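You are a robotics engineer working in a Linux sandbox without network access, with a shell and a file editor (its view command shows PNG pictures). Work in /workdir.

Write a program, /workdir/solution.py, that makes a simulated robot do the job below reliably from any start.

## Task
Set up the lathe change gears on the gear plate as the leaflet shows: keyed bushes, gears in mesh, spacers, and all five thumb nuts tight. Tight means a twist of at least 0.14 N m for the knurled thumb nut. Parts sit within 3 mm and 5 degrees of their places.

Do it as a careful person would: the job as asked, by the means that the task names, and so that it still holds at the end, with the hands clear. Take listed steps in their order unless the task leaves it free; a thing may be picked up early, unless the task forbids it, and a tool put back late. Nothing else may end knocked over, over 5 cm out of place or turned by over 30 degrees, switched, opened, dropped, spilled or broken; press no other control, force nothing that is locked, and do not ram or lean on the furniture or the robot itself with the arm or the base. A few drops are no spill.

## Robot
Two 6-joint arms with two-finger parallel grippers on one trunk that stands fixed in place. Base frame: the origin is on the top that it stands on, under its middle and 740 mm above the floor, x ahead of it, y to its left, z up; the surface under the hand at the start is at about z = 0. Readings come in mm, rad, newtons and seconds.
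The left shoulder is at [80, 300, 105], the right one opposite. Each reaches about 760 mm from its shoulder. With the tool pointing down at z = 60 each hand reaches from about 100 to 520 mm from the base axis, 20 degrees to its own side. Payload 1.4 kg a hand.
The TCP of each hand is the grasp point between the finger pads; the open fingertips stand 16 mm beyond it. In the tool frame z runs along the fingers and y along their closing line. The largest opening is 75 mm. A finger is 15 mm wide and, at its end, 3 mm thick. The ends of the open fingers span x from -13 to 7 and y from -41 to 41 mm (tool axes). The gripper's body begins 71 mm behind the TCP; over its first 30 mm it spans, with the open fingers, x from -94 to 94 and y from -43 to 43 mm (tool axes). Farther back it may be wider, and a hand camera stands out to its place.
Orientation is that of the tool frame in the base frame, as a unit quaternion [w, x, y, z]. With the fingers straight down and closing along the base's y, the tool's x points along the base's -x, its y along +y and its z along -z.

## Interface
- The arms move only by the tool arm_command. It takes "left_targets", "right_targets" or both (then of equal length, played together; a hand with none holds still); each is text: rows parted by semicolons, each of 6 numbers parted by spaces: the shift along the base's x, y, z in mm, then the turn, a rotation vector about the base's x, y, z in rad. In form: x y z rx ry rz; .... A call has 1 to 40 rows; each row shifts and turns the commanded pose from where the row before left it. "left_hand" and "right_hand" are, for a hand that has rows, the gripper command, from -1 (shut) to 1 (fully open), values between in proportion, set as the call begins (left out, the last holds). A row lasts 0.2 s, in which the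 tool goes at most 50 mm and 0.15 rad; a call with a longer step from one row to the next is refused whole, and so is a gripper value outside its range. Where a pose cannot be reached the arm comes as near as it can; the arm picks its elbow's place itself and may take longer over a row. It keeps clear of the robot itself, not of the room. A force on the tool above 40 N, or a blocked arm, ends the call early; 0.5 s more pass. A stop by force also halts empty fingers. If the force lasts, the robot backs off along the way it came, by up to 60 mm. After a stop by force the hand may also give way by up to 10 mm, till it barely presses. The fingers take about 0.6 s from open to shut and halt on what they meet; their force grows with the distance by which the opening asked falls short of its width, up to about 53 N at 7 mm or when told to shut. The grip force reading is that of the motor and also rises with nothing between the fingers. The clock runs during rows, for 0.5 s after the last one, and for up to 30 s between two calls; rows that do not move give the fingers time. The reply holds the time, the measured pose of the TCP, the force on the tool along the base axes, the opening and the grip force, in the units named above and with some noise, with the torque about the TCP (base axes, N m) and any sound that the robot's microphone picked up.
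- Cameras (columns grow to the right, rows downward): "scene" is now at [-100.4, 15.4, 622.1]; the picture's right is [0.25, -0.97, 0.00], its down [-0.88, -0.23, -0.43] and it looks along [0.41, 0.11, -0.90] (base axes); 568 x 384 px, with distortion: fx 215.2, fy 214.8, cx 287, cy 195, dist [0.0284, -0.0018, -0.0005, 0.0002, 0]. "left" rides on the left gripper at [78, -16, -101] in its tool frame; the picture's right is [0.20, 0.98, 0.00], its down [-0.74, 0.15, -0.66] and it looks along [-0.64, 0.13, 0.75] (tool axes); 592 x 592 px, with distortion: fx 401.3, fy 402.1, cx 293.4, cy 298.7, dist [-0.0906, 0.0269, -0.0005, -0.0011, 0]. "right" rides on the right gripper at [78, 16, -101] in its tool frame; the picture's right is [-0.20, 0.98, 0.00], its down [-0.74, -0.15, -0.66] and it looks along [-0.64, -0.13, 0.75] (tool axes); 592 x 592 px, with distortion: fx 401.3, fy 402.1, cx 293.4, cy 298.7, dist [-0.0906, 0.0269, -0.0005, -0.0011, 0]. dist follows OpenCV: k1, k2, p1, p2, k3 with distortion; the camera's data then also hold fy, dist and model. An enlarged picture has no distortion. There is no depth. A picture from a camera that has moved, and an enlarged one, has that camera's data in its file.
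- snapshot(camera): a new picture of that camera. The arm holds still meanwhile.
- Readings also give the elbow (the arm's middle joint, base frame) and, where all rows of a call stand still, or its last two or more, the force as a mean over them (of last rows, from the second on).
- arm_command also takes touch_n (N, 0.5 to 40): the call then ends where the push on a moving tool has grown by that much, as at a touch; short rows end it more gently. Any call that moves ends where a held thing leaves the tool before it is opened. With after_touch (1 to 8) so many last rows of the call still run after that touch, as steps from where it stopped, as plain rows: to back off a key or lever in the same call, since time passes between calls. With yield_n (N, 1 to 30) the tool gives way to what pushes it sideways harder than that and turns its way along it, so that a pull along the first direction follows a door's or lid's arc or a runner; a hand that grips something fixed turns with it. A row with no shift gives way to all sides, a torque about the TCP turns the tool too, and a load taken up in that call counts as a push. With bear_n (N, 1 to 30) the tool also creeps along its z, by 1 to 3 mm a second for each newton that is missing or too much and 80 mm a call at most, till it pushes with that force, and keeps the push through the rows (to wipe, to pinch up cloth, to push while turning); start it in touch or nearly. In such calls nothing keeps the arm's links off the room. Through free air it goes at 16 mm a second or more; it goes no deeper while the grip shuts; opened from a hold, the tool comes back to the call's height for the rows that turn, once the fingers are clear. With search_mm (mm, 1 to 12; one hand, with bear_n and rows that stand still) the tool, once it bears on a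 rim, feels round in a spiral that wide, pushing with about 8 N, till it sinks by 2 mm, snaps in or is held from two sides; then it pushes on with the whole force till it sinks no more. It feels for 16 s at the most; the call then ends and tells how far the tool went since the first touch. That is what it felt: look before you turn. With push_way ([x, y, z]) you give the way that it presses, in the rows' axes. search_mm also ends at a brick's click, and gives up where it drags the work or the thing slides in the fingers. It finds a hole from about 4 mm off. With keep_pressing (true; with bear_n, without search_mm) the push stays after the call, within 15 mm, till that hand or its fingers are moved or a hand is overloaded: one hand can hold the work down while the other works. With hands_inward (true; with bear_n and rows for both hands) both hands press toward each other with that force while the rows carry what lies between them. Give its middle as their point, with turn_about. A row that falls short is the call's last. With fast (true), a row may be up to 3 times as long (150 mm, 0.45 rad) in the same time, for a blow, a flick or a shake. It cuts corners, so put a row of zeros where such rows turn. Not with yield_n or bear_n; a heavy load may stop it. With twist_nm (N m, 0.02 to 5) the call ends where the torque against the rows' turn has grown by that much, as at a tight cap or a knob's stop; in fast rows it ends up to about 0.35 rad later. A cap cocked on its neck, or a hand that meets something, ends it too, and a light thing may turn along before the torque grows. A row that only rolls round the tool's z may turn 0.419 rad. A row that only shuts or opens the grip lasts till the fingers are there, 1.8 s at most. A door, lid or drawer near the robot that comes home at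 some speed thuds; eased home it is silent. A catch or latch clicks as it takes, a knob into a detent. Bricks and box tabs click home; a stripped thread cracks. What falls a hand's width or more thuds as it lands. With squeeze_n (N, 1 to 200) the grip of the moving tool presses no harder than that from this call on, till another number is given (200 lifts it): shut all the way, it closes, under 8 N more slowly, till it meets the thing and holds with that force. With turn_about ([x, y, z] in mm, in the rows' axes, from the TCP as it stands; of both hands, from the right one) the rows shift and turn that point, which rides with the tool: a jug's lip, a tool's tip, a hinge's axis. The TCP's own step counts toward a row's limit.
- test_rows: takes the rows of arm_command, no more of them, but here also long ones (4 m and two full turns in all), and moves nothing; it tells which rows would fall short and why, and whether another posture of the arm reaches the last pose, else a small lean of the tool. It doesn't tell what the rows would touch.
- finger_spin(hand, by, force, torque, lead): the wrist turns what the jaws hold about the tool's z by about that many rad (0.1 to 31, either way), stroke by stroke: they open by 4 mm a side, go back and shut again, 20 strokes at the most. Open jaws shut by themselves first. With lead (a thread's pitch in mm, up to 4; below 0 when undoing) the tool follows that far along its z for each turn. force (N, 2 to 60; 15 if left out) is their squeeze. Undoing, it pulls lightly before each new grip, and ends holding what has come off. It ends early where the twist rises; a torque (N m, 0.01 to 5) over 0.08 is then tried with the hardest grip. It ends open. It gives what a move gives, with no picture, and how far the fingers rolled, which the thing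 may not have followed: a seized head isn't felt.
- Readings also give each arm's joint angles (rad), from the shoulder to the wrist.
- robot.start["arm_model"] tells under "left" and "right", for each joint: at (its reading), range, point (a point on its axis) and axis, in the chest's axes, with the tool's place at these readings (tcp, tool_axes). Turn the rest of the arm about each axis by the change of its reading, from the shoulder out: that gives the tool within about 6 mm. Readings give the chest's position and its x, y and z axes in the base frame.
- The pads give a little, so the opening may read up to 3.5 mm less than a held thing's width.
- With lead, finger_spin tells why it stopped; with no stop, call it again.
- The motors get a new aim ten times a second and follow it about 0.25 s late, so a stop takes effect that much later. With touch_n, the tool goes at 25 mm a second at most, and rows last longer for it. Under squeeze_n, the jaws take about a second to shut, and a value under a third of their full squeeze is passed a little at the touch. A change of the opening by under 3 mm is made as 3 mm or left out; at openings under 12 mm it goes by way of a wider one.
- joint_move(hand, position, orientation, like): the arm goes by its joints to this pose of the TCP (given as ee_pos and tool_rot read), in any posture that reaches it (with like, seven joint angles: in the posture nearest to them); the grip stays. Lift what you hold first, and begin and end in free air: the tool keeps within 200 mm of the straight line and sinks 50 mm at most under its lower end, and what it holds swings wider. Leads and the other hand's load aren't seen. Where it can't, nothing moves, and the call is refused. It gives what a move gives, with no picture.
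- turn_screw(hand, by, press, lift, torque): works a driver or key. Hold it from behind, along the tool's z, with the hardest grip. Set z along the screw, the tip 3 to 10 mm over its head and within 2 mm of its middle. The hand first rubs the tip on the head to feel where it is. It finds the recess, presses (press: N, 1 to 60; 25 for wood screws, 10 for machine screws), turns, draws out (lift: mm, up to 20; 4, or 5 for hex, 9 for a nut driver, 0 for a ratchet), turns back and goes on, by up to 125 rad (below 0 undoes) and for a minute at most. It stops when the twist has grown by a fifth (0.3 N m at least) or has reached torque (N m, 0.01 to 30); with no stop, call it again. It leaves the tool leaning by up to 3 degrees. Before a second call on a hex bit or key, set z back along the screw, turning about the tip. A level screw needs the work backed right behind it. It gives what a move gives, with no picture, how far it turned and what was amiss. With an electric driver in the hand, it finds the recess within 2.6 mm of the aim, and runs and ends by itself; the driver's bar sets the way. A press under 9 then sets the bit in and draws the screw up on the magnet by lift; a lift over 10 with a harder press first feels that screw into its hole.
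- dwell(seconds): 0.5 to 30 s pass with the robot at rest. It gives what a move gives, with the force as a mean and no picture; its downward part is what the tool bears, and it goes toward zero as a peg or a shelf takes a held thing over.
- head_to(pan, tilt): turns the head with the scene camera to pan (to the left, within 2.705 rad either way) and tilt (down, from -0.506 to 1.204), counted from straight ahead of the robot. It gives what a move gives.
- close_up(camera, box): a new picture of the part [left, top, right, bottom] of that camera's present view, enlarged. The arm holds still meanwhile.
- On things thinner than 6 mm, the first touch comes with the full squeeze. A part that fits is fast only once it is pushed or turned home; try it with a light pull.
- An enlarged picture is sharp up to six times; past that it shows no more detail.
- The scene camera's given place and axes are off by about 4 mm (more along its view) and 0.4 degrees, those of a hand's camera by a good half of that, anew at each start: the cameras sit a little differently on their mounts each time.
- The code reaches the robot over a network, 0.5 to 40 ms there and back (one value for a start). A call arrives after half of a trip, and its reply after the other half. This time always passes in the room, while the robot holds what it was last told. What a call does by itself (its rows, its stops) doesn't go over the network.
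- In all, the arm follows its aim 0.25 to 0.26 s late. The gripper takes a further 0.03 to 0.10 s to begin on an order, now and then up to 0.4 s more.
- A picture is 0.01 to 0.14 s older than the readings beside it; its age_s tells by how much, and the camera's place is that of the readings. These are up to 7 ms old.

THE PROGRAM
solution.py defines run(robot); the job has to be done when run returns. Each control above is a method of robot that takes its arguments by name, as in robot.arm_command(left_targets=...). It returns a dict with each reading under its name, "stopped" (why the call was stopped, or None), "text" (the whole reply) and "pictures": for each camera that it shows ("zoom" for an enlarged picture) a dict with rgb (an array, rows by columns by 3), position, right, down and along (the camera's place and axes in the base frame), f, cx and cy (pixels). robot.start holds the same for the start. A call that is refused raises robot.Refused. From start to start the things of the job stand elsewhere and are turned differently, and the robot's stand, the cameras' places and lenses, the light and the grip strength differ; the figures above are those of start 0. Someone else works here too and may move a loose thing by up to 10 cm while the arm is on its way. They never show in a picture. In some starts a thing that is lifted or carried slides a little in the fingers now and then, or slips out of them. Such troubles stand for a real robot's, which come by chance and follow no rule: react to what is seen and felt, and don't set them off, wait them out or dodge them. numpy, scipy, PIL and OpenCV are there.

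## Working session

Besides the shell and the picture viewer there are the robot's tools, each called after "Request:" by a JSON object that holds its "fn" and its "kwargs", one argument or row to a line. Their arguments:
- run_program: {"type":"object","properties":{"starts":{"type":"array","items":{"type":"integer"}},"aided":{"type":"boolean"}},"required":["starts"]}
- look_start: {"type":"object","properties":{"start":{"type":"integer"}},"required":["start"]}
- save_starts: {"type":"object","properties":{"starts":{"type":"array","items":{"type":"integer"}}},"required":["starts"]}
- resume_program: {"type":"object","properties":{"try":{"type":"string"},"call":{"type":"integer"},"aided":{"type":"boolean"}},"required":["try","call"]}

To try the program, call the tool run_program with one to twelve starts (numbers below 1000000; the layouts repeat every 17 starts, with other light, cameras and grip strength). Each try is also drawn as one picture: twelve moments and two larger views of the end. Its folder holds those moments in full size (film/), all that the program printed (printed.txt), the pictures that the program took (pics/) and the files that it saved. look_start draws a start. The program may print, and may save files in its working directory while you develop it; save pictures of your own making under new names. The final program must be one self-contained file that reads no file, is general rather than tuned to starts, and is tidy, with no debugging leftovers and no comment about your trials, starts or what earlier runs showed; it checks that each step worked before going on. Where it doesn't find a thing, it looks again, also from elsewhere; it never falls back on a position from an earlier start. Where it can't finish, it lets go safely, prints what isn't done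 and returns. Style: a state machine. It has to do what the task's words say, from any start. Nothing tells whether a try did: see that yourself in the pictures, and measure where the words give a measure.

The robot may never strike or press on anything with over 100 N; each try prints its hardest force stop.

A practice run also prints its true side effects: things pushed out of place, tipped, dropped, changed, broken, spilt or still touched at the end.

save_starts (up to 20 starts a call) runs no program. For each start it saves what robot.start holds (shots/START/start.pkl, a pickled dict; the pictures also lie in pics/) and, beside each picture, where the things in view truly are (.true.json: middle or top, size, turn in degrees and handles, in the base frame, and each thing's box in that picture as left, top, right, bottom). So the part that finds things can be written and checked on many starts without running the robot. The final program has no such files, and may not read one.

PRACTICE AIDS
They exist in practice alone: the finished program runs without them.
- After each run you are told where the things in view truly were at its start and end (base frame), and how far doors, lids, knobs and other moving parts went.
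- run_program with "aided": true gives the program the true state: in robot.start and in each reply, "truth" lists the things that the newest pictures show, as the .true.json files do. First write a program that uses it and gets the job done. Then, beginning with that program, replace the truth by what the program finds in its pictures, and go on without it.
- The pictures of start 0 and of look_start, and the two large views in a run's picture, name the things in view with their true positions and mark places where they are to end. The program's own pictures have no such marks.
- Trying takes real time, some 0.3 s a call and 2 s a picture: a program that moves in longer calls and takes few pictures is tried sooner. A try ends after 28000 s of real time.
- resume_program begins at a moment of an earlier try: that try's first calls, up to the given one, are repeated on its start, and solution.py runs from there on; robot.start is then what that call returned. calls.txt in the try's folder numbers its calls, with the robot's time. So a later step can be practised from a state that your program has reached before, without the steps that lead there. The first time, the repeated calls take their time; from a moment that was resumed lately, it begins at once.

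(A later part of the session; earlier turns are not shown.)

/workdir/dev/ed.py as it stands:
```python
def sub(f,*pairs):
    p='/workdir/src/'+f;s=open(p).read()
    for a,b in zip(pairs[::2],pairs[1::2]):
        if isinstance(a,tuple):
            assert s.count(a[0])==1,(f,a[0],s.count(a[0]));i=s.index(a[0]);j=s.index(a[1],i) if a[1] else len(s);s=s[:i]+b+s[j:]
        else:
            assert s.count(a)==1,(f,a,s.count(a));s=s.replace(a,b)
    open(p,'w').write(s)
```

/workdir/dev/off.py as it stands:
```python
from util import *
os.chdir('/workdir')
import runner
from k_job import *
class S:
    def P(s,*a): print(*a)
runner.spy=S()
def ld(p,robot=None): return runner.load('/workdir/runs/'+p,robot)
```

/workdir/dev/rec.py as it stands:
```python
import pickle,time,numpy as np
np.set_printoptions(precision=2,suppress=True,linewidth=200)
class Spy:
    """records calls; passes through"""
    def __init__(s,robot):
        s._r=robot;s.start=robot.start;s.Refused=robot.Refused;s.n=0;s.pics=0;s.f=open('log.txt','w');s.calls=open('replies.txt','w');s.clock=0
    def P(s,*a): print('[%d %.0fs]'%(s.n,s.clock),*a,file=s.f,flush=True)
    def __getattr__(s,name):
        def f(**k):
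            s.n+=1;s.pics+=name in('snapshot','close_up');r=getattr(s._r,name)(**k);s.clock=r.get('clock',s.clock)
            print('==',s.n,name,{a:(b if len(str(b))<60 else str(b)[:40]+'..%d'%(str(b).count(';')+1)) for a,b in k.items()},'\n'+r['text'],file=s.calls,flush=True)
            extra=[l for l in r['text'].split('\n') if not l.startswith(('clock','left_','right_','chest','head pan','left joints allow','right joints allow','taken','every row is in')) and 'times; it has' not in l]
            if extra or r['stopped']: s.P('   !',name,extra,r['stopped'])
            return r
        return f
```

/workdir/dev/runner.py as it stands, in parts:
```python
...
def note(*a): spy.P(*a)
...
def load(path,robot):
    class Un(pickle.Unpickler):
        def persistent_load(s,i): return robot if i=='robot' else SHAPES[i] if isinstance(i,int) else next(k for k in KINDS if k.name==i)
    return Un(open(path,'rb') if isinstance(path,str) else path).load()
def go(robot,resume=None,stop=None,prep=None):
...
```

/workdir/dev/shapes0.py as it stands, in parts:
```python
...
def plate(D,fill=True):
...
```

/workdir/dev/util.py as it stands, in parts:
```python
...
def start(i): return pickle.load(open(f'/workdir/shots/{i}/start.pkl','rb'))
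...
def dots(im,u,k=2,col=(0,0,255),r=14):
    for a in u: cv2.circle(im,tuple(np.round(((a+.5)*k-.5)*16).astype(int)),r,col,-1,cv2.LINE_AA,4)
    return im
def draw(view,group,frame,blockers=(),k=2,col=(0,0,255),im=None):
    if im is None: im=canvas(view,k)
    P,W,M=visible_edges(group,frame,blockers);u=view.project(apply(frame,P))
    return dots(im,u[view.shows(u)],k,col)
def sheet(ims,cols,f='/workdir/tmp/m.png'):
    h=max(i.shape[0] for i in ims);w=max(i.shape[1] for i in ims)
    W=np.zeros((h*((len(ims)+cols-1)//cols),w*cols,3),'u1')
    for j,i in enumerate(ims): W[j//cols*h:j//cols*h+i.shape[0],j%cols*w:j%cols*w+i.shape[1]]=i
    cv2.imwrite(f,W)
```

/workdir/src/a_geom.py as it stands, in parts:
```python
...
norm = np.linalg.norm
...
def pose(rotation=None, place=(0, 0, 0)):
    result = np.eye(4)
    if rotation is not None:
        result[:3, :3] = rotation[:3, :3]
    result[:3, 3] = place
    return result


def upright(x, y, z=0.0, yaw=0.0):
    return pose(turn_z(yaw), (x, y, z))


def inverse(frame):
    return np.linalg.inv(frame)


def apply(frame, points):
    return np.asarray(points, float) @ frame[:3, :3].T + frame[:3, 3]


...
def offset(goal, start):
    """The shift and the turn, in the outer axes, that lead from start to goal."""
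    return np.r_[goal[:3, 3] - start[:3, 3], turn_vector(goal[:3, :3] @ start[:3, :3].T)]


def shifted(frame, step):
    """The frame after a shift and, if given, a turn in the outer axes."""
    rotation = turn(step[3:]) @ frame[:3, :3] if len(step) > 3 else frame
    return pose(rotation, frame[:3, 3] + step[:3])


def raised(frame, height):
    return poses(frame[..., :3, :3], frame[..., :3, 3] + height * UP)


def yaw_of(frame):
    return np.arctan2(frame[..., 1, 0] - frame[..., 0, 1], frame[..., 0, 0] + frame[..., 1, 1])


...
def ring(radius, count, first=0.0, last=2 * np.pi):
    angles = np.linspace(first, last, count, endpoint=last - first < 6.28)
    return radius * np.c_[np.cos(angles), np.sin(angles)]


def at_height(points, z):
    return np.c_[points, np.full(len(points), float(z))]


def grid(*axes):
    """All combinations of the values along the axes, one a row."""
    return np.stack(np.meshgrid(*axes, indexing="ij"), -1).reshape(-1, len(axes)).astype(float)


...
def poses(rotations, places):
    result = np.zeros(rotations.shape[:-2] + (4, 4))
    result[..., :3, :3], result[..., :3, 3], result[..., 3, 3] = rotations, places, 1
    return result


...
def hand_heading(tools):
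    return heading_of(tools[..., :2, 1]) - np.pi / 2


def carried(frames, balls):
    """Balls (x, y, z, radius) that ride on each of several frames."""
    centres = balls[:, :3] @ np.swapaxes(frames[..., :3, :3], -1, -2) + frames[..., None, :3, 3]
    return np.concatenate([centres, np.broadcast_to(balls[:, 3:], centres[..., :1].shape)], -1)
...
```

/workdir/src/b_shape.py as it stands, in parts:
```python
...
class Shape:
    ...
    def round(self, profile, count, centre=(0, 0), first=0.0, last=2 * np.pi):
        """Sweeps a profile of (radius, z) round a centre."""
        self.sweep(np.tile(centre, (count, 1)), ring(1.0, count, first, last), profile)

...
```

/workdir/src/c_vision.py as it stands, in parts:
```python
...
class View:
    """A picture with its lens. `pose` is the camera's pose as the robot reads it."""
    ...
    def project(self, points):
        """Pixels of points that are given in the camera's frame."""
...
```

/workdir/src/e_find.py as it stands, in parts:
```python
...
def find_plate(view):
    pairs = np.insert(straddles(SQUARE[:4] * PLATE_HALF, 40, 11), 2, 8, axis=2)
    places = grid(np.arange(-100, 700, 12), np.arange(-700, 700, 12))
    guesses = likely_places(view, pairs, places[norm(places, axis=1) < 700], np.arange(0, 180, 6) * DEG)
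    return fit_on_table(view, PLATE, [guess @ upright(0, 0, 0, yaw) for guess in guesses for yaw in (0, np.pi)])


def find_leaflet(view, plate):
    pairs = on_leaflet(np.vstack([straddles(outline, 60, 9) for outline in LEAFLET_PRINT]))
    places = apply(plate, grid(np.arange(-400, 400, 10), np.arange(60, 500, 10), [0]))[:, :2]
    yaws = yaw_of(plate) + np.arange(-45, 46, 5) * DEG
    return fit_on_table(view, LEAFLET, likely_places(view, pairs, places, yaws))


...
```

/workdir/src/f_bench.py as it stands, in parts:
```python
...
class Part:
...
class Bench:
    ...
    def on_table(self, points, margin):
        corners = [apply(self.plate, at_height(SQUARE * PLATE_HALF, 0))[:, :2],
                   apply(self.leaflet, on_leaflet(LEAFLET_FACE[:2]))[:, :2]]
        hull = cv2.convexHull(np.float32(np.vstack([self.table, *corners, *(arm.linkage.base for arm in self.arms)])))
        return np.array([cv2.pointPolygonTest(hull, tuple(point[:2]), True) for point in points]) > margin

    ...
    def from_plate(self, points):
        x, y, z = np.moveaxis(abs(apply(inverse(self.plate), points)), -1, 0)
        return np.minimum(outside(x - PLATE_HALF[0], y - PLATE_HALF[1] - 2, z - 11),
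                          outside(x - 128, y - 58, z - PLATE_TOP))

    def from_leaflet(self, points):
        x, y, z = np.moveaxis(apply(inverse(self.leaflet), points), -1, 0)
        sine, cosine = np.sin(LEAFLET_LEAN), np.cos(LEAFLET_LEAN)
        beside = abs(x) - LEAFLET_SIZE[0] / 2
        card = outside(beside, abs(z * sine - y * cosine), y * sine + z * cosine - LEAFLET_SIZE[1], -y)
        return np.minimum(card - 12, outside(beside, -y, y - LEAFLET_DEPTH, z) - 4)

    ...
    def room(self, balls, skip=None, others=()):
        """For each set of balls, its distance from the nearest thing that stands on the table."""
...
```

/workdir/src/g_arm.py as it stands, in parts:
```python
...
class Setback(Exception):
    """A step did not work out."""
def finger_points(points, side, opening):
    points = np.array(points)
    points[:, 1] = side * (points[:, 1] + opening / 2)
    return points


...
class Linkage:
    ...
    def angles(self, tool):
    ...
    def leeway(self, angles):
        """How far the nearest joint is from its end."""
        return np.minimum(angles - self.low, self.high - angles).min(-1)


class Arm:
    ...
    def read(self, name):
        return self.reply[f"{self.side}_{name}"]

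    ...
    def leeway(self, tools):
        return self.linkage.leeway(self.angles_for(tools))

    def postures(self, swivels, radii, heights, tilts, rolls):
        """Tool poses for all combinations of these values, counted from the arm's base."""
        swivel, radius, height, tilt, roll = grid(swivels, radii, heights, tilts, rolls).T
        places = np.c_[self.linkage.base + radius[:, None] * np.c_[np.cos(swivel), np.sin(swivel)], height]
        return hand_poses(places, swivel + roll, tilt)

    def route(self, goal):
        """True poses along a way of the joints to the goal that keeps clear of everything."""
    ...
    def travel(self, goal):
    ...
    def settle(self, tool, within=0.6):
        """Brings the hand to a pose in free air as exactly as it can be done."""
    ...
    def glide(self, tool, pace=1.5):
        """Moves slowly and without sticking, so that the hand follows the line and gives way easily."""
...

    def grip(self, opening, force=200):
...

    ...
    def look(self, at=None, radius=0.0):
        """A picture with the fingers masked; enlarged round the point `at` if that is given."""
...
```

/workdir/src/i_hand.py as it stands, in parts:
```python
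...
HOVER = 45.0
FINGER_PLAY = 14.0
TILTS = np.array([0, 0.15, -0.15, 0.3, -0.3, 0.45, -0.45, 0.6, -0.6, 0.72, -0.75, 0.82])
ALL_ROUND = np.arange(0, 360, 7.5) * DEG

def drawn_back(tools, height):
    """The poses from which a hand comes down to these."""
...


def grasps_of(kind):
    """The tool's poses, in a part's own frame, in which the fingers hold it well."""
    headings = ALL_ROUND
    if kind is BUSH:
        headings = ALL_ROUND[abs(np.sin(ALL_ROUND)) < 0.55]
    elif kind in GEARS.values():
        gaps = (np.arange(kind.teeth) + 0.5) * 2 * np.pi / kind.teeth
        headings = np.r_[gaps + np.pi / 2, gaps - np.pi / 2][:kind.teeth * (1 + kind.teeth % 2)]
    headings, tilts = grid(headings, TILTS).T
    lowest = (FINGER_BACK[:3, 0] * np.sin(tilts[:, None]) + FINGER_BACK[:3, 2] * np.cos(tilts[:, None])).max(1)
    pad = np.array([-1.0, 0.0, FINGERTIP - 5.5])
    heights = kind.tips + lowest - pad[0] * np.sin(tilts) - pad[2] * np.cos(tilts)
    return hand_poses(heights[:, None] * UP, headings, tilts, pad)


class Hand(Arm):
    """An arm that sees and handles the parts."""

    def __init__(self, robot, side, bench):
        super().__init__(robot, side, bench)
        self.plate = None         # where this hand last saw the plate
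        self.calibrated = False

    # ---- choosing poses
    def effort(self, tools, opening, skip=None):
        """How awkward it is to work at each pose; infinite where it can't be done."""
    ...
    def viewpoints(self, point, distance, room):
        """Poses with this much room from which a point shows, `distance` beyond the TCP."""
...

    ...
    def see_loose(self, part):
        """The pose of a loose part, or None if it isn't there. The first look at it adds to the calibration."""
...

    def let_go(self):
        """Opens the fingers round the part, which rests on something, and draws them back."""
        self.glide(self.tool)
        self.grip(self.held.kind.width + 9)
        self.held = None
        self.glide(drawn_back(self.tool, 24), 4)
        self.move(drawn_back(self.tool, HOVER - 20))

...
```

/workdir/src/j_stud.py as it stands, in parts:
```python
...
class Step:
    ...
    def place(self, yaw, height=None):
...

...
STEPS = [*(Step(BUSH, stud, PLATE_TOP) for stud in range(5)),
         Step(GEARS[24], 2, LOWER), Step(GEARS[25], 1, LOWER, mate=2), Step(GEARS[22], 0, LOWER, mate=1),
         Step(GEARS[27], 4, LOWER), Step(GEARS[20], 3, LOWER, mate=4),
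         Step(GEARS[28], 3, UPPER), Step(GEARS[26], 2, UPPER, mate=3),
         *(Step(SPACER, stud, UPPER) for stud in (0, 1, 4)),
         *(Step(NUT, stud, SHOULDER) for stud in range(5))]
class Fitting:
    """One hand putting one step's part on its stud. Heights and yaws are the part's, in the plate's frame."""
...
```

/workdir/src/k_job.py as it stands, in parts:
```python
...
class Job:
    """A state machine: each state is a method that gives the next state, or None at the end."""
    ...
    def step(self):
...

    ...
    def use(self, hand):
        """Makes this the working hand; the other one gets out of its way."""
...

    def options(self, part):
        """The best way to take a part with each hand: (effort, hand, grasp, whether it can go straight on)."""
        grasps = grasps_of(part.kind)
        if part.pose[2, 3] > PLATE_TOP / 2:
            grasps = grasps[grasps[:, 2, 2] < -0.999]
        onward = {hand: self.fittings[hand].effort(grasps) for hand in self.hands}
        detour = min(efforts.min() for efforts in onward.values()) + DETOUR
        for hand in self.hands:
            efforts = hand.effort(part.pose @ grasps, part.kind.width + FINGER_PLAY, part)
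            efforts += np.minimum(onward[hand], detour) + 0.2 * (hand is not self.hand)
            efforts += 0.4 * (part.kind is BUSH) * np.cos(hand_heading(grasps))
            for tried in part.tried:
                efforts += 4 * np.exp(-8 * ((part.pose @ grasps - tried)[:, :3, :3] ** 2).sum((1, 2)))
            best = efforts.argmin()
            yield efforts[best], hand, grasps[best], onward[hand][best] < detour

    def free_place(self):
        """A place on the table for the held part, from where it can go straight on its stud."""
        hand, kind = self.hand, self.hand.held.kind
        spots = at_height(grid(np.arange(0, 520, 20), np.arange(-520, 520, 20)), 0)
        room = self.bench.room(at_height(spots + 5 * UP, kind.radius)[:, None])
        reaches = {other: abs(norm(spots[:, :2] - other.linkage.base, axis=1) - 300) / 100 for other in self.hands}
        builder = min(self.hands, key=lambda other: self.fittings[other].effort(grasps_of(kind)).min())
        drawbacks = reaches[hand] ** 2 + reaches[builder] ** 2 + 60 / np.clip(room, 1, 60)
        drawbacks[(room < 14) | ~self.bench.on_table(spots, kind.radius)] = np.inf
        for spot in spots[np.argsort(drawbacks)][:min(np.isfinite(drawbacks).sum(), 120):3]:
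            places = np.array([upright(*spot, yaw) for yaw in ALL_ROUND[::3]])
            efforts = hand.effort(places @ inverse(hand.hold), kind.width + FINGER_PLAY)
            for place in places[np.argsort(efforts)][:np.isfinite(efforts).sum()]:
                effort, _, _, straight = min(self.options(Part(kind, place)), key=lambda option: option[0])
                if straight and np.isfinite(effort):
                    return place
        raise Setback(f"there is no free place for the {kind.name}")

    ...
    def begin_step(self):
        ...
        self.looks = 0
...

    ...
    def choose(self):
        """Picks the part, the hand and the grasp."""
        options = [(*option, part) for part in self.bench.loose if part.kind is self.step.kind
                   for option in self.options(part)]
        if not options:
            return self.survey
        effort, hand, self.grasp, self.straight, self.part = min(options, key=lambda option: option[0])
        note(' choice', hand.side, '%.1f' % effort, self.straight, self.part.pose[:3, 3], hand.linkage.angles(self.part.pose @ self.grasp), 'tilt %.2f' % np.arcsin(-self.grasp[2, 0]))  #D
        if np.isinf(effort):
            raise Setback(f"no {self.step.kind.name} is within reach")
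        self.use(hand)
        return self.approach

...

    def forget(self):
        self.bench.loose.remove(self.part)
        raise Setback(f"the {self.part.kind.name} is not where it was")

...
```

```bash
cd /workdir/dev && cat > lay.py <<'E'
from off import *
L={}
for i in range(17):
    s=start(i);v=View(s['pictures']['scene']);pl=v.pose@find_plate(v).pose;lf=v.pose@find_leaflet(v,pl).pose
    P=[]
    if os.path.exists(f'tmp/parts{i}.pkl'): P=[(n,p[:2],0.) for n,m,p in pickle.load(open(f'tmp/parts{i}.pkl','rb')) if m>1]
    for f in glob.glob(f'shots/{i}/pics/*.true.json'):
        for t in json.load(open(f))['things']:
            n={'keyed bush':'keyed bush','gear spacer':'spacer','knurled thumb nut':'thumb nut'}.get(t['name'])
            if t['name']=='change gear': n='gear %d'%min(GEARS,key=lambda k:abs(2*k+4-max(t['size'][:2])))
            if n:
                P=[q for q in P if norm(q[1]-t['centre'][:2])>20]+[(n,np.array(t['centre'][:2]),t['yaw']*DEG)]
    L[i]=(pl,lf,P);print(i,len(P),end='; ')
pickle.dump(L,open('tmp/layouts.pkl','wb'))
E
python3 lay.py; cat > feas.py <<'E'
from off import *
L=pickle.load(open('tmp/layouts.pkl','rb'))
def mk(i):
    class R: pass
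    r=R();r.start=start(i);job=Job(r);b=job.bench;b.plate,b.leaflet,P=L[i]
    for n,p,y in P: b.loose.append(Part(next(k for k in KINDS if k.name==n),upright(*p,0,y)));b.table.append(p)
    for h in job.hands:
        h.errors[0]=1e-9;h.aim=h.reading=h.postures([np.sign(h.linkage.base[1])*2.2],[280],[130],[0],[0])[0]
    return job
if __name__=='__main__':
  for i in (map(int,sys.argv[1:]) if sys.argv[1:] else range(17)):
    job=mk(i);b=job.bench;ind=0;T=[]
    for k in range(5): b.stacks[k].append(Part(BUSH,STEPS[k].place(0)))
    for p in b.loose:
        st=next(s for s in STEPS if s.kind is p.kind)
        job.fittings={h:Fitting(h,st) for h in job.hands}
        e,h,g,s=min(job.options(p),key=lambda o:o[0]);ind+=not s;msg=''
        if np.isfinite(e):
            t=time.time()
            try: h.route(drawn_back(p.pose@g,HOVER))
            except Setback: msg='NO ROUTE'
            T.append(time.time()-t)
        if e>9 or msg: print(' ',p.kind.name,p.pose[:2,3].round(),'%.1f'%e,h.side,'tilt %.2f'%np.arcsin(-g[2,0]),'room %.0f'%h.room((p.pose@g)[None],p.kind.width+14,p)[0],[int(norm(p.pose[:2,3]-a.linkage.base)) for a in job.hands],msg)
    for h in job.hands:
        h.errors[0]=0;V=h.viewpoints(raised(b.plate,PLATE_TOP)[:3,3],125,40)
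        if len(V)<3: print('  views',h.side,len(V))
        else:
            try: h.route(V[np.argmin(abs(h.linkage.angles(V)[:,5])+3*V[:,2,2])])
            except Setback: print('  no calib route',h.side)
    print(i,'indirect',ind,'route t %.1f'%max(T))
E
python3 feas.py
```

```text
0 16; 1 16; 2 20; 3 20; 4 20; 5 16; 6 16; 7 23; 8 16; 9 20; 10 20; 11 16; 12 16; 13 20; 14 16; 15 16; 16 20;   keyed bush [ 294. -270.] inf left tilt 0.00 room 11 [616, 235] 
  keyed bush [ 387. -207.] inf left tilt 0.00 room 29 [603, 339] 
  keyed bush [444.  37.] inf left tilt 0.00 room 61 [465, 510] 
  keyed bush [ 347. -283.] inf left tilt 0.00 room 13 [649, 287] 
  keyed bush [ 460. -267.] inf left tilt 0.00 room 37 [693, 401] 
0 indirect 6 route t 0.3
  keyed bush [ 460. -230.] inf left tilt 0.00 room 31 [663, 405] 
  keyed bush [ 219. -288.] inf left tilt 0.00 room 27 [609, 159] 
  keyed bush [ 312. -231.] inf left tilt 0.00 room 63 [587, 261] 
  keyed bush [388.  13.] inf left tilt 0.00 room 9 [435, 453] 
  keyed bush [ 288. -356.] inf left tilt 0.00 room 37 [694, 234] 
1 indirect 7 route t 0.3
  keyed bush [ 374. -512.] inf left tilt 0.00 room 53 [870, 379] 
  keyed bush [ 490. -434.] inf left tilt 0.00 room 33 [850, 450] 
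  spacer [ 809. -327.] inf left tilt 0.00 room 61 [976, 749] 
  keyed bush [ 521. -241.] inf left tilt 0.00 room 26 [710, 464] 
  spacer [ 723. -389.] 9.9 right tilt 0.82 room 11 [956, 668] 
  keyed bush [ 295. -248.] inf left tilt 0.00 room 23 [596, 240] 
  keyed bush [ 649. -516.] inf left tilt 0.00 room 15 [1006, 627] 
2 indirect 12 route t 1.3
  keyed bush [ 330. -475.] inf left tilt 0.00 room 55 [820, 321] 
  keyed bush [ 525. -108.] inf left tilt 0.00 room 18 [618, 503] 
  spacer [ 715. -283.] 9.4 right tilt 0.82 room 11 [876, 655] 
  keyed bush [ 540. -337.] inf left tilt 0.00 room 51 [797, 481] 
  keyed bush [ 334. -381.] inf left tilt 0.00 room 42 [734, 285] 
  keyed bush [ 672. -381.] inf left tilt 0.00 room 43 [915, 617] 
3 indirect 11 route t 8.4
  keyed bush [51. 60.] inf left tilt 0.00 room -41 [240, 360] 
  gear 22 [750. 365.] inf left tilt 0.00 room 74 [693, 958] 
  keyed bush [366.  74.] inf left tilt 0.00 room 7 [380, 483] 
  keyed bush [195. 273.] inf left tilt 0.00 room 30 [137, 588] 
  keyed bush [203.  11.] inf left tilt 0.00 room 31 [322, 342] 
  keyed bush [178.  74.] inf left tilt 0.00 room 10 [254, 392] 
  gear 27 [692. 533.] 10.0 left tilt 0.82 room 11 [673, 1045] 
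4 indirect 12 route t 2.0
  keyed bush [ 220. -189.] inf left tilt 0.00 room 50 [514, 194] 
  keyed bush [361. 200.] inf left tilt 0.00 room 35 [317, 583] 
  spacer [169. 216.] inf left tilt 0.00 room -10 [137, 527] 
  keyed bush [132. -97.] inf left tilt 0.00 room 51 [403, 215] 
  keyed bush [88. -4.] inf left tilt 0.00 room -27 [305, 297] 
  keyed bush [ 462. -120.] inf left tilt 0.00 room 33 [581, 440] 
5 indirect 7 route t 0.2
  keyed bush [402.  70.] inf left tilt 0.00 room 12 [412, 503] 
  keyed bush [460.  70.] inf left tilt 0.00 room 18 [461, 544] 
  keyed bush [ 326. -291.] inf left tilt 0.00 room 58 [648, 266] 
  keyed bush [75. 74.] inf left tilt 0.00 room 23 [226, 374] 
  keyed bush [  93. -132.] inf left tilt 0.00 room 29 [433, 171] 
6 indirect 9 route t 0.0
  spacer [ 716. -260.] inf left tilt 0.00 room -26 [862, 657] 
  keyed bush [ 618. -446.] inf left tilt 0.00 room -8 [931, 576] 
  keyed bush [ 341. -564.] inf left tilt 0.00 room 42 [908, 385] 
  keyed bush [ 146. -401.] inf left tilt 0.00 room -4 [706, 132] 
  keyed bush [ 607. -427.] inf left tilt 0.00 room -8 [909, 561] 
  spacer [ 700. -244.] inf left tilt 0.00 room -13 [839, 642] 
  keyed bush [361. -59.] inf left tilt 0.00 room 15 [468, 385] 
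  keyed bush [ 307. -303.] inf left tilt 0.00 room 19 [651, 247] 
7 indirect 8 route t 1.3
  keyed bush [ 398. -231.] inf left tilt 0.00 room 27 [629, 344] 
  keyed bush [397.   9.] inf left tilt 0.00 room 28 [445, 457] 
  keyed bush [ 375. -308.] inf left tilt 0.00 room 47 [684, 315] 
  keyed bush [ 131. -183.] inf left tilt 0.00 room -17 [488, 136] 
  keyed bush [157. -50.] inf left tilt 0.00 room 48 [363, 267] 
8 indirect 8 route t 0.3
  keyed bush [187. -43.] inf left tilt 0.00 room 30 [365, 286] 
  keyed bush [-105.   31.] inf left tilt 0.00 room -66 [315, 369] 
  keyed bush [152.   4.] inf left tilt 0.00 room 20 [309, 317] 
  keyed bush [ 267. -137.] inf left tilt 0.00 room 36 [483, 263] 
  keyed bush [  56. -161.] inf left tilt 0.00 room 2 [461, 139] 
9 indirect 9 route t 0.2
  keyed bush [ 467. -317.] inf left tilt 0.00 room 26 [739, 407] 
  keyed bush [ 505. -541.] inf left tilt 0.00 room 25 [951, 506] 
  keyed bush [ 307. -303.] inf left tilt 0.00 room 1 [651, 247] 
  keyed bush [ 611. -426.] inf left tilt 0.00 room 37 [911, 565] 
  keyed bush [ 648. -490.] inf left tilt 0.00 room 24 [984, 618] 
10 indirect 9 route t 0.2
  keyed bush [352. 200.] inf left tilt 0.00 room 21 [308, 578] 
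  keyed bush [339. 125.] inf left tilt 0.00 room 14 [329, 508] 
  keyed bush [ 307. -162.] inf left tilt 0.00 room 34 [524, 282] 
  keyed bush [103. 192.] inf left tilt 0.00 room -21 [116, 493] 
  keyed bush [125.  15.] inf left tilt 0.00 room 54 [292, 321] 
11 indirect 6 route t 0.2
  keyed bush [165. 142.] inf left tilt 0.00 room 38 [189, 454] 
  keyed bush [196.  69.] inf left tilt 0.00 room 14 [268, 393] 
  keyed bush [ 218. -378.] inf left tilt 0.00 room 3 [696, 176] 
  keyed bush [161. -79.] inf left tilt 0.00 room 44 [392, 242] 
  keyed bush [ 487. -177.] inf left tilt 0.00 room -8 [640, 444] 
12 indirect 8 route t 0.3
  keyed bush [355.  91.] inf left tilt 0.00 room 7 [361, 489] 
  keyed bush [ 23. 104.] inf left tilt 0.00 room -50 [199, 405] 
  gear 25 [720. 432.] 10.2 left tilt 0.82 room 11 [673, 985] 
  keyed bush [120. 117.] inf left tilt 0.00 room -0 [192, 421] 
  keyed bush [240. 284.] inf left tilt 0.00 room 14 [180, 611] 
  keyed bush [  71. -127.] inf left tilt 0.00 room 21 [427, 173] 
13 indirect 11 route t 4.8
  keyed bush [181.  84.] inf left tilt 0.00 room 35 [247, 402] 
  keyed bush [417.  48.] inf left tilt 0.00 room 31 [436, 498] 
  keyed bush [132. -55.] inf left tilt 0.00 room 40 [362, 255] 
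  keyed bush [ 369. -290.] inf left tilt 0.00 room 31 [665, 308] 
  keyed bush [ 209. -133.] inf left tilt 0.00 room 37 [457, 223] 
14 indirect 9 route t 0.2
  keyed bush [ 235. -374.] inf left tilt 0.00 room 2 [696, 189] 
  keyed bush [ 301. -233.] inf left tilt 0.00 room 53 [584, 250] 
  keyed bush [426. 134.] inf left tilt 0.00 room 7 [401, 567] 
  keyed bush [220.  33.] inf left tilt 0.00 room -2 [311, 369] 
  keyed bush [98. 49.] inf left tilt 0.00 room 33 [253, 351] 
15 indirect 6 route t 0.2
  keyed bush [434. 136.] inf left tilt 0.00 room 26 [408, 574] 
  keyed bush [180.  -5.] inf left tilt 0.00 room 34 [327, 318] 
  keyed bush [305. 301.] inf left tilt 0.00 room 18 [244, 649] 
  keyed bush [169. 173.] inf left tilt 0.00 room 21 [167, 485] 
  keyed bush [143. 244.] inf left tilt 0.00 room -36 [99, 550] 
16 indirect 7 route t 1.1
```

```bash
cd /workdir/dev && sed -i 's/t\[.centre.\]\[:2\])>20\]/t["centre"][:2])>30]/' lay.py && python3 lay.py && python3 - <<'E'
s=open('feas.py').read()
s=s.replace("    for k in range(5): b.stacks[k].append(Part(BUSH,STEPS[k].place(0)))\n","").replace("        job.fittings={h:Fit","        b.stacks=[[Part(BUSH,STEPS[k].place(0))]*(p.kind is not BUSH) for k in range(5)]\n        job.fittings={h:Fit")
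s=s.replace("print(i,'indirect',ind,'route t %.1f'%max(T))","print('^',i,ind,'%.1fs'%max(T),end='; ')").replace("print(' ',p.kind","print('\\n ',p.kind")
open('feas.py','w').write(s)
E
python3 feas.py
```

```text
0 16; 1 16; 2 20; 3 20; 4 20; 5 16; 6 16; 7 20; 8 16; 9 20; 10 20; 11 16; 12 16; 13 20; 14 16; 15 16; 16 20; ^ 0 5 0.2s; ^ 1 6 0.2s; 
  spacer [ 809. -327.] inf left tilt 0.00 room 61 [976, 749] 

  spacer [ 723. -389.] 9.9 right tilt 0.82 room 11 [956, 668] 

  keyed bush [ 649. -516.] inf left tilt 0.00 room 15 [1006, 627] 
^ 2 7 0.9s; 
  spacer [ 715. -283.] 9.4 right tilt 0.82 room 11 [876, 655] 
^ 3 7 8.7s; 
  gear 22 [750. 365.] inf left tilt 0.00 room 74 [693, 958] 

  gear 27 [692. 533.] 10.0 left tilt 0.82 room 11 [673, 1045] 
^ 4 7 1.4s; 
  spacer [169. 216.] inf left tilt 0.00 room -10 [137, 527] 
^ 5 4 0.2s; ^ 6 5 0.2s; 
  spacer [ 700. -244.] 9.3 right tilt 0.82 room 11 [839, 642] 
^ 7 4 1.5s; ^ 8 6 0.4s; ^ 9 6 1.2s; ^ 10 6 0.3s; 
  keyed bush [103. 192.] inf left tilt 0.00 room -21 [116, 493] 
^ 11 2 0.3s; ^ 12 5 0.2s; 
  gear 25 [720. 432.] 10.2 left tilt 0.82 room 11 [673, 985] 
^ 13 6 4.5s; ^ 14 5 0.2s; 
  keyed bush [220.  33.] inf left tilt 0.00 room -2 [311, 369] 
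^ 15 3 0.2s; ^ 16 3 1.1s; 
```

```bash
cd /workdir/dev && python3 - <<'E'
from ed import sub
sub('i_hand.py','''    if kind is BUSH:
        headings = ALL_ROUND[abs(np.sin(ALL_ROUND)) < 0.55]
    elif kind in GEARS.values():''','''    if kind in GEARS.values():''')
sub('k_job.py','''            efforts += 0.4 * (part.kind is BUSH) * np.cos(hand_heading(grasps))
''','''            if part.kind is BUSH:
                efforts += 0.4 * np.cos(hand_heading(grasps)) + 3 * (abs(np.sin(hand_heading(grasps))) > 0.55)
''')
E
python3 feas.py 2 5 11 15; cat > f2.py <<'E'
from feas import *
job=mk(5);b=job.bench;p=[p for p in b.loose if abs(p.pose[0,3]-169)<2][0]
print(apply(inverse(b.plate),p.pose[:3,3]),b.plate[:2,3],yaw_of(b.plate),[(q.kind.name,q.pose[:2,3]) for q in b.loose if norm(q.pose[:2,3]-p.pose[:2,3])<90])
G=p.pose@grasps_of(p.kind)
for h in job.hands:
    lw=np.minimum(h.leeway(G),h.leeway(drawn_back(G,HOVER)));g=G[lw>.05]
    for play in (14,9):
        r=h.room(g,p.kind.width+play,p);r2=h.room(drawn_back(g,HOVER),p.kind.width+play,p);k=np.minimum(r,r2).argmax();print(h.side,len(g),r[k],r2[k],r.max(),h.linkage.angles(g[k]))
E
python3 f2.py
```

```text
  spacer [ 809. -327.] inf left tilt 0.00 room 61 [976, 749] 

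  spacer [ 723. -389.] 9.9 right tilt 0.82 room 11 [956, 668] 

  keyed bush [ 649. -516.] 11.6 right tilt 0.72 room 32 [1006, 627] 
^ 2 8 1.2s; 
  spacer [169. 216.] inf left tilt 0.00 room -10 [137, 527] 
^ 5 4 0.3s; 
  keyed bush [103. 192.] 9.1 left tilt -0.30 room 2 [116, 493] 
^ 11 2 0.3s; 
  keyed bush [220.  33.] inf left tilt 0.00 room -2 [311, 369] 
^ 15 3 0.3s; [ -0.66 -73.56   0.06] [242.55 214.97] -1.5758599167362932 [('spacer', array([169., 216.]))]
left 365 0.12517145775928773 3.294945707628102 0.12517145775928773 [-0.9  -0.7   2.46  1.15  0.39 -1.01]
left 365 0.45068724370677327 3.294945707628102 0.45068724370677327 [-0.9  -0.7   2.46  1.15  0.39 -1.01]
right 102 -4.034912747470507 3.9352545294009076 -4.034912747470507 [ 1.47  0.85  0.84  1.13 -0.51  0.96]
right 102 -3.745460129075204 12.313327013324795 -3.745460129075204 [ 1.46  0.79  0.95  1.01 -0.46  0.81]
```

```bash
cd /workdir/dev && sed -i 's/job=mk(5);b=job.bench;p=\[p for p in b.loose if abs(p.pose\[0,3\]-169)<2\]\[0\]/job=mk(15);b=job.bench;p=[p for p in b.loose if norm(p.pose[:2,3]-(220,33))<2][0]/' f2.py && python3 f2.py; python3 - <<'E'
import sys;sys.argv=['x']
from feas import *
for i in range(17):
    job=mk(i);b=job.bench;o=[]
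    for p in b.loose:
        g=[b.from_plate(p.pose[:3,3]+UP)+2,b.from_leaflet(p.pose[:3,3]+UP)+12]+[min(norm(q.pose[:2,3]-p.pose[:2,3])-q.kind.radius for q in b.loose if q is not p)]
        o.append(np.array(g)-p.kind.radius)
    print(i,np.min(o,0).round(),end='; ')
E
```

```text
[124.42 -62.79   0.06] [282.85 157.39] -1.5712974091777117 [('keyed bush', array([220.,  33.]))]
left 309 -1.3776013099026767 25.676493201803495 -1.3776013099026767 [-0.76  0.22  1.81  1.14 -0.72  1.61]
left 309 -1.3776120895049506 27.850047650432728 -1.3776120895049506 [-0.76  0.29  1.72  1.27 -0.71  1.78]
right 284 -1.3775924511254645 40.089219341547256 -1.3775924511254645 [ 1.18  0.03  2.11  0.31 -0.17  0.2 ]
right 284 -1.3775899670574288 39.538571985144614 -1.3775899670574288 [ 1.18  0.03  2.11  0.31 -0.17  0.2 ]
0 [56. 58. 29.]; 1 [14. 56. 71.]; 2 [32. 69. 46.]; 3 [18. 54. 26.]; 4 [19. 43. 31.]; 5 [-2. 38. 48.]; 6 [37. 33. 32.]; 7 [ 7. 63. 19.]; 8 [24. 66. 36.]; 9 [ 8. 51. 31.]; 10 [ 9. 38. 29.]; 11 [16. 63. 21.]; 12 [12. 40. 53.]; 13 [15. 48. 29.]; 14 [15. 54. 28.]; 15 [-12.  44.  43.]; 16 [23. 38. 31.]; 
```

```bash
cd /workdir/dev && cat > f3.py <<'E'
from feas import *
ims=[]
for i,pt in ((15,(220,33,10)),(5,(169,216,5)),(11,(103,192,10))):
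    s=start(i);v=View(s['pictures']['scene']);pl=L[i][0]
    im=draw(v,[(PLATE,I)],inverse(v.pose)@pl,k=5);u=v.project(apply(inverse(v.pose),np.array([pt])))
    dots(im,u,5,(0,255,0),40);x,y=(u[0]*5).astype(int);ims.append(im[y-200:y+150,x-200:x+200])
    print([(t['name'],t['centre'],t['tilt']) for t in json.load(open(glob.glob(f'shots/{i}/pics/*scene.true.json')[0]))['things'] if norm(np.subtract(t['centre'],pt))<30])
sheet(ims,3)
E
python3 f3.py
```

```text
[('keyed bush', [220.0, 33.0, 14.0], 0)]
[('gear spacer', [169.0, 216.0, 6.0], 0)]
[('keyed bush', [103.0, 192.0, 14.0], 0)]
```

View /workdir/tmp/m.png

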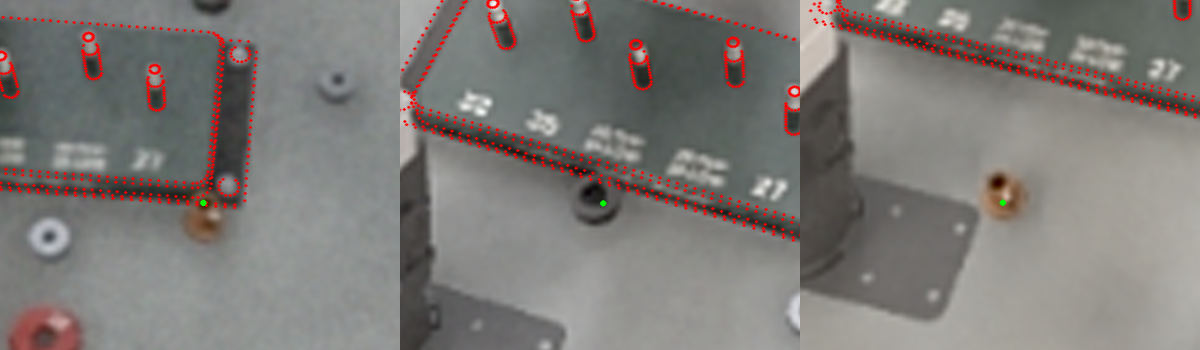

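```bash
cd /workdir/dev && python3 - <<'E'
from ed import sub
sub('i_hand.py','''class Hand(Arm):''','''def presses_of(kind):
    """The tool's poses, in a part's own frame, in which one fingertip of the open hand lies on its bore."""
    headings, sides, leans = grid(ALL_ROUND, [-1, 1], [0.3, 0.6, 0.8, 0.95, 1.05, 1.15, 1.25]).T
    rotations = Rotation.from_euler("ZYX", np.c_[headings, np.pi + 0 * leans, sides * leans]).as_matrix()
    tips = np.array([finger_points(FINGER_FRONT, side, PRESS_OPENING)[1] for side in sides])
    return poses(rotations, kind.height * UP - np.einsum("nij,nj->ni", rotations, tips))


class Hand(Arm):''',
'FINGER_PLAY = 14.0\n','FINGER_PLAY = 14.0\nPRESS_OPENING = 56.0\n',
'''    def let_go(self):''','''    def drag(self, part, press, way):
        """Slides a part over the table under one fingertip. `press` is the tool's pose in the part's frame."""
        start = part.pose @ press
        end = shifted(start, way)
        self.settle(raised(start, 12), within=1.5)
        self.glide(raised(start, -7), 2)
        note('pressed', deg(offset(self.tool, start)), self.read('wrist_force')); self.look()  #D
        self.glide(raised(end, -7), 3)
        note('dragged', deg(offset(self.tool, end)), self.read('wrist_force')); self.look()  #D
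        self.glide(raised(end, HOVER), 4)
        part.pose, part.tried = shifted(part.pose, way), []

    def let_go(self):''')
sub('k_job.py','''        if np.isinf(effort):
            raise Setback(f"no {self.step.kind.name} is within reach")
''','''        if np.isinf(effort):
            return self.drag
''',
'''    def free_place(self):''','''    def best_drag(self, part):
        """How to slide a part to where it can be taken: (hand, the tool's pose in the part's frame, way)."""
        kind, presses, found = part.kind, presses_of(part.kind), []
        for way in at_height(np.vstack([ring(length, 12) for length in (40, 120)]), 0):
            places = np.array([shifted(part.pose, share * way) for share in np.linspace(0, 1, 7)])
            rims = at_height(at_height(ring(kind.radius - 2, 12), 3), 2)
            rooms = self.bench.room(carried(places, rims), part)
            if rooms.min() < min(rooms[0] - 1, 4) or not self.bench.on_table(places[-1:, :3, 3], 0)[0]:
                continue
            taking = min(option[0] for option in self.options(Part(kind, places[-1]), part))
            for hand in self.hands if np.isfinite(taking) else ():
                efforts = np.max([hand.effort(place @ presses, PRESS_OPENING, part) for place in places[::2]], 0)
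                found.append((taking + efforts.min(), hand, presses[efforts.argmin()], way))
        effort, *drag = min(found, key=lambda option: option[0], default=[np.inf])
        if np.isinf(effort):
            raise Setback(f"the {kind.name} is out of reach")
        return drag

    def free_place(self):''',
'def options(self, part):','def options(self, part, skip=None):',
'part.kind.width + FINGER_PLAY, part)','part.kind.width + FINGER_PLAY, skip or part)',
'''    def forget(self):''','''    def drag(self):
        """Slides a part that no hand can grip where it lies."""
        part = self.part
        hand, press, way = self.best_drag(part)
        note(' drag', hand.side, way, hand.linkage.angles(part.pose @ press))  #D
        self.use(hand)
        hand.travel(drawn_back(part.pose @ press, HOVER))
        hand.grip(PRESS_OPENING)
        place = hand.see_loose(part)
        if place is None:
            return self.forget
        part.pose = upright(*place[:3, 3], yaw_of(part.pose))
        hand.drag(part, press, way)
        return self.choose

    def forget(self):''')
E
cat > f4.py <<'E'
from feas import *
for i,pt in ((2,(809,-327)),(4,(750,365)),(5,(169,216)),(11,(103,192)),(16,(143,244))):
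    job=mk(i);b=job.bench;p=[p for p in b.loose if norm(p.pose[:2,3]-pt)<2][0]
    st=next(s for s in STEPS if s.kind is p.kind)
    b.stacks=[[Part(BUSH,STEPS[k].place(0))]*(p.kind is not BUSH) for k in range(5)]
    job.fittings={h:Fitting(h,st) for h in job.hands};t=time.time()
    if i==2: b.loose=[p]
    try: h,g,w=job.best_drag(p);print(i,h.side,w,h.linkage.angles(p.pose@g),np.arccos(-g[2,2]),time.time()-t)
    except Setback as e: print(i,e)
E
python3 f4.py
```

```text
2 right [-120.    0.    0.] [-0.03  1.27  0.46  0.28  0.26 -1.69] 1.1500000000000001 0.5885083675384521
4 left [-120.    0.    0.] [ 0.17  1.08  0.67  0.44 -0.01 -1.57] 0.9499999999999997 0.7597720623016357
5 left [ -60.   -103.92    0.  ] [-1.04 -0.53  2.37  1.09  0.22  0.79] 0.3000000000000005 2.4723408222198486
11 left [ 34.64 -20.     0.  ] [-0.81 -0.54  2.3   1.25 -0.27 -0.46] 0.3000000000000005 2.0470948219299316
16 left [103.92  60.     0.  ] [-0.48 -0.37  2.22  1.49  0.23 -0.69] 0.3000000000000001 1.9781761169433594
```

```bash
cd /workdir && cat > solution.py <<'E'
import sys; sys.path[:0]=['/workdir/dev']
import runner,pickle
from runner import *
T=np.array([(809,-327),(750,365),(169,216),(103,192)])
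def run(robot):
    S={}
    def hook(j):
        n=j.state.__name__
        if n=='begin_step' and not S:
            b=j.bench;p=min(b.loose,key=lambda p:norm(T-p.pose[:2,3],axis=1).min());S['p']=p
            j.steps=[next(s for s in STEPS if s.kind is p.kind)]
            b.stacks=[[Part(BUSH,STEPS[k].place(0))]*(p.kind is not BUSH) for k in range(5)]
            for q in b.loose:
                if q is not p and q.kind is p.kind: q.kind=NUT
            j.begin_step();j.part=p;j.state=j.drag
        return n=='put_on' or j.setbacks>=1 or S.get('a') and n=='take' or (n=='set_aside' and S.update(a=1))
    runner.go(robot,stop=hook)
E
```

```text
(no output)
```

Request:
{"fn": "run_program", "kwargs": {
  "starts": [19,21,22,28],
  "aided": true
}}

```text
start 19: the program ran to its end; ended at 88 s after 68 calls; force stops 0; side effects: none; picture: runs/021_start19/film.png
truly, at the start (base frame, mm): keyed bush middle [490.0, -434.0, 14.0], turned -59.0 degrees; change gear middle [140.0, 168.0, 6.0], turned -45.0 degrees; gear spacer middle [809.0, -327.0, 6.0], turned -53.0 degrees; keyed bush middle [521.0, -241.0, 14.0], turned -98.0 degrees; change gear middle [104.0, -27.0, 6.0], turned -13.0 degrees; gear spacer middle [723.0, -389.0, 6.0], turned -175.0 degrees; change gear middle [205.0, -208.0, 6.0], turned 7.0 degrees; change gear middle [146.0, -123.0, 6.0], turned -47.0 degrees; keyed bush middle [295.0, -248.0, 14.0], turned 142.0 degrees; change gear middle [10.0, 158.0, 6.0], turned 131.0 degrees; change gear middle [224.0, 45.0, 6.0], turned 40.0 degrees; keyed bush middle [649.0, -516.0, 14.0], turned 67.0 degrees; change gear middle [308.0, 198.0, 6.0], turned -141.0 degrees; gear spacer middle [634.0, -231.0, 6.0], turned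 110.0 degrees; knurled thumb nut middle [383.0, -16.0, 8.0], turned -165.0 degrees; knurled thumb nut middle [622.0, -376.0, 8.0], turned 17.0 degrees
truly, at the end (base frame, mm): gear spacer middle [806.0, -326.0, 6.0], turned -51.0 degrees; keyed bush middle [521.0, -241.0, 14.0], turned -98.0 degrees; gear spacer middle [723.0, -389.0, 6.0], turned -175.0 degrees; keyed bush middle [372.0, -505.0, 14.0], turned -91.0 degrees; change gear middle [205.0, -208.0, 6.0], turned 7.0 degrees; change gear middle [146.0, -123.0, 6.0], turned -47.0 degrees; keyed bush middle [295.0, -248.0, 14.0], turned 142.0 degrees; change gear middle [224.0, 45.0, 6.0], turned 40.0 degrees; change gear middle [308.0, 198.0, 6.0], turned -141.0 degrees; gear spacer middle [634.0, -231.0, 6.0], turned 110.0 degrees; knurled thumb nut middle [383.0, -16.0, 8.0], turned -165.0 degrees; knurled thumb nut middle [622.0, -376.0, 8.0], turned 17.0 degrees; knurled thumb nut middle [443.0, -44.0, 8.0], turned 174.0 degrees; knurled thumb nut middle [559.0, -146.0, 8.0], turned -65.0 degrees; knurled thumb nut middle [477.0, -301.0, 8.0], turned 15.0 degrees; gear train leaflet middle [619.0, 34.0, 133.0], turned -36.0 degrees
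Setback: the spacer is not where it was
halted at recover spacer on stud 1

start 21: the program ran to its end; ended at 91 s after 75 calls; force stops 0; side effects: none; picture: runs/021_start21/film.png
truly, at the start (base frame, mm): keyed bush middle [51.0, 60.0, 14.0], turned -170.0 degrees; change gear middle [750.0, 365.0, 6.0], turned 174.0 degrees; gear spacer middle [164.0, 196.0, 6.0], turned -114.0 degrees; keyed bush middle [366.0, 74.0, 14.0], turned 146.0 degrees; change gear middle [570.0, 353.0, 6.0], turned -3.0 degrees; gear spacer middle [409.0, 137.0, 6.0], turned 98.0 degrees; keyed bush middle [195.0, 273.0, 14.0], turned 60.0 degrees; change gear middle [620.0, 185.0, 6.0], turned -100.0 degrees; change gear middle [300.0, 323.0, 6.0], turned 77.0 degrees; keyed bush middle [203.0, 11.0, 14.0], turned -152.0 degrees; change gear middle [429.0, 532.0, 6.0], turned -111.0 degrees; change gear middle [372.0, 403.0, 6.0], turned 3.0 degrees; keyed bush middle [178.0, 74.0, 14.0], turned -23.0 degrees; change gear middle [692.0, 533.0, 6.0], turned 54.0 degrees; gear spacer middle [146.0, -199.0, 6.0], turned -14.0 degrees; knurled thumb nut middle [17.0, -80.0, 8.0], turned -108.0 degrees
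truly, at the end (base frame, mm): change gear middle [747.0, 365.0, 6.0], turned 178.0 degrees; gear spacer middle [164.0, 196.0, 6.0], turned -114.0 degrees; keyed bush middle [366.0, 74.0, 14.0], turned 146.0 degrees; change gear middle [570.0, 353.0, 6.0], turned -3.0 degrees; gear spacer middle [409.0, 137.0, 6.0], turned 98.0 degrees; keyed bush middle [195.0, 273.0, 14.0], turned 60.0 degrees; change gear middle [620.0, 185.0, 6.0], turned -100.0 degrees; change gear middle [300.0, 323.0, 6.0], turned 77.0 degrees; keyed bush middle [203.0, 11.0, 14.0], turned -152.0 degrees; change gear middle [372.0, 403.0, 6.0], turned 3.0 degrees; keyed bush middle [178.0, 74.0, 14.0], turned -23.0 degrees; change gear middle [692.0, 533.0, 6.0], turned 54.0 degrees; knurled thumb nut middle [143.0, 249.0, 8.0], turned -110.0 degrees
Setback: the gear 22 is not where it was
halted at recover gear 22 on stud 1

start 22: the program ran to its end; ended at 174 s after 140 calls; force stops 0; side effects: none; picture: runs/021_start22/film.png
truly, at the start (base frame, mm): keyed bush middle [220.0, -189.0, 14.0], turned -91.0 degrees; change gear middle [363.0, 609.0, 6.0], turned 32.0 degrees; gear spacer middle [180.0, -329.0, 6.0], turned -32.0 degrees; keyed bush middle [361.0, 200.0, 14.0], turned -39.0 degrees; change gear middle [254.0, 618.0, 6.0], turned 88.0 degrees; gear spacer middle [169.0, 216.0, 6.0], turned -111.0 degrees; keyed bush middle [132.0, -97.0, 14.0], turned 42.0 degrees; change gear middle [443.0, 494.0, 6.0], turned 162.0 degrees; change gear middle [101.0, 436.0, 6.0], turned -46.0 degrees; keyed bush middle [88.0, -4.0, 14.0], turned -161.0 degrees; change gear middle [87.0, 533.0, 6.0], turned -123.0 degrees; keyed bush middle [462.0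, -120.0, 14.0], turned -60.0 degrees; change gear middle [379.0, 339.0, 6.0], turned 95.0 degrees; gear spacer middle [236.0, -92.0, 6.0], turned -153.0 degrees; knurled thumb nut middle [81.0, -159.0, 8.0], turned -101.0 degrees; knurled thumb nut middle [138.0, 78.0, 8.0], turned 35.0 degrees
truly, at the end (base frame, mm): keyed bush middle [220.0, -189.0, 14.0], turned -91.0 degrees; gear spacer middle [180.0, -329.0, 6.0], turned -32.0 degrees; keyed bush middle [132.0, -97.0, 14.0], turned 42.0 degrees; keyed bush middle [88.0, -4.0, 14.0], turned -161.0 degrees; keyed bush middle [462.0, -120.0, 14.0], turned -60.0 degrees; gear spacer middle [236.0, -92.0, 6.0], turned -153.0 degrees; knurled thumb nut middle [81.0, -159.0, 8.0], turned -101.0 degrees; knurled thumb nut middle [138.0, 78.0, 8.0], turned 35.0 degrees; knurled thumb nut middle [403.0, -6.0, 8.0], turned -154.0 degrees; knurled thumb nut middle [293.0, -45.0, 8.0], turned -145.0 degrees; knurled thumb nut middle [304.0, -125.0, 8.0], turned -90.0 degrees
Setback: the spacer is not where it was
halted at recover spacer on stud 1

start 28: the program ran to its end; ended at 84 s after 78 calls; force stops 0; side effects: none; picture: runs/021_start28/film.png
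truly, at the start (base frame, mm): keyed bush middle [352.0, 200.0, 14.0], turned 55.0 degrees; change gear middle [117.0, 485.0, 6.0], turned 155.0 degrees; gear spacer middle [328.0, -16.0, 6.0], turned 77.0 degrees; keyed bush middle [339.0, 125.0, 14.0], turned -8.0 degrees; change gear middle [388.0, 326.0, 6.0], turned -139.0 degrees; gear spacer middle [345.0, 41.0, 6.0], turned -135.0 degrees; keyed bush middle [307.0, -162.0, 14.0], turned 64.0 degrees; change gear middle [332.0, 452.0, 6.0], turned -176.0 degrees; keyed bush middle [103.0, 192.0, 14.0], turned -126.0 degrees; change gear middle [264.0, 506.0, 6.0], turned -88.0 degrees; change gear middle [529.0, 344.0, 6.0], turned -56.0 degrees; keyed bush middle [125.0, 15.0, 14.0], turned -55.0 degrees; change gear middle [388.0, 687.0, 6.0], turned 173.0 degrees; gear spacer middle [312.0, -89.0, 6.0], turned 9.0 degrees; knurled thumb nut middle [382.0, 141.0, 8.0], turned 175.0 degrees; knurled thumb nut middle [394.0, -319.0, 8.0], turned 5.0 degrees
truly, at the end (base frame, mm): keyed bush middle [352.0, 200.0, 14.0], turned 55.0 degrees; gear spacer middle [328.0, -16.0, 6.0], turned 77.0 degrees; keyed bush middle [339.0, 125.0, 14.0], turned -8.0 degrees; change gear middle [388.0, 326.0, 6.0], turned -139.0 degrees; gear spacer middle [345.0, 41.0, 6.0], turned -135.0 degrees; keyed bush middle [307.0, -162.0, 14.0], turned 64.0 degrees; change gear middle [332.0, 452.0, 6.0], turned -176.0 degrees; keyed bush middle [120.0, 180.0, 10.0], turned -122.0 degrees; change gear middle [264.0, 506.0, 6.0], turned -88.0 degrees; change gear middle [529.0, 344.0, 6.0], turned -56.0 degrees; keyed bush middle [125.0, 15.0, 14.0], turned -55.0 degrees; gear spacer middle [312.0, -89.0, 6.0], turned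 9.0 degrees; knurled thumb nut middle [382.0, 141.0, 8.0], turned 175.0 degrees; knurled thumb nut middle [394.0, -319.0, 8.0], turned 5.0 degrees; knurled thumb nut middle [363.0, 260.0, 8.0], turned -4.0 degrees; knurled thumb nut middle [90.0, -125.0, 8.0], turned 112.0 degrees
Setback: the keyed bush is not where it was
halted at recover keyed bush on stud 1
```

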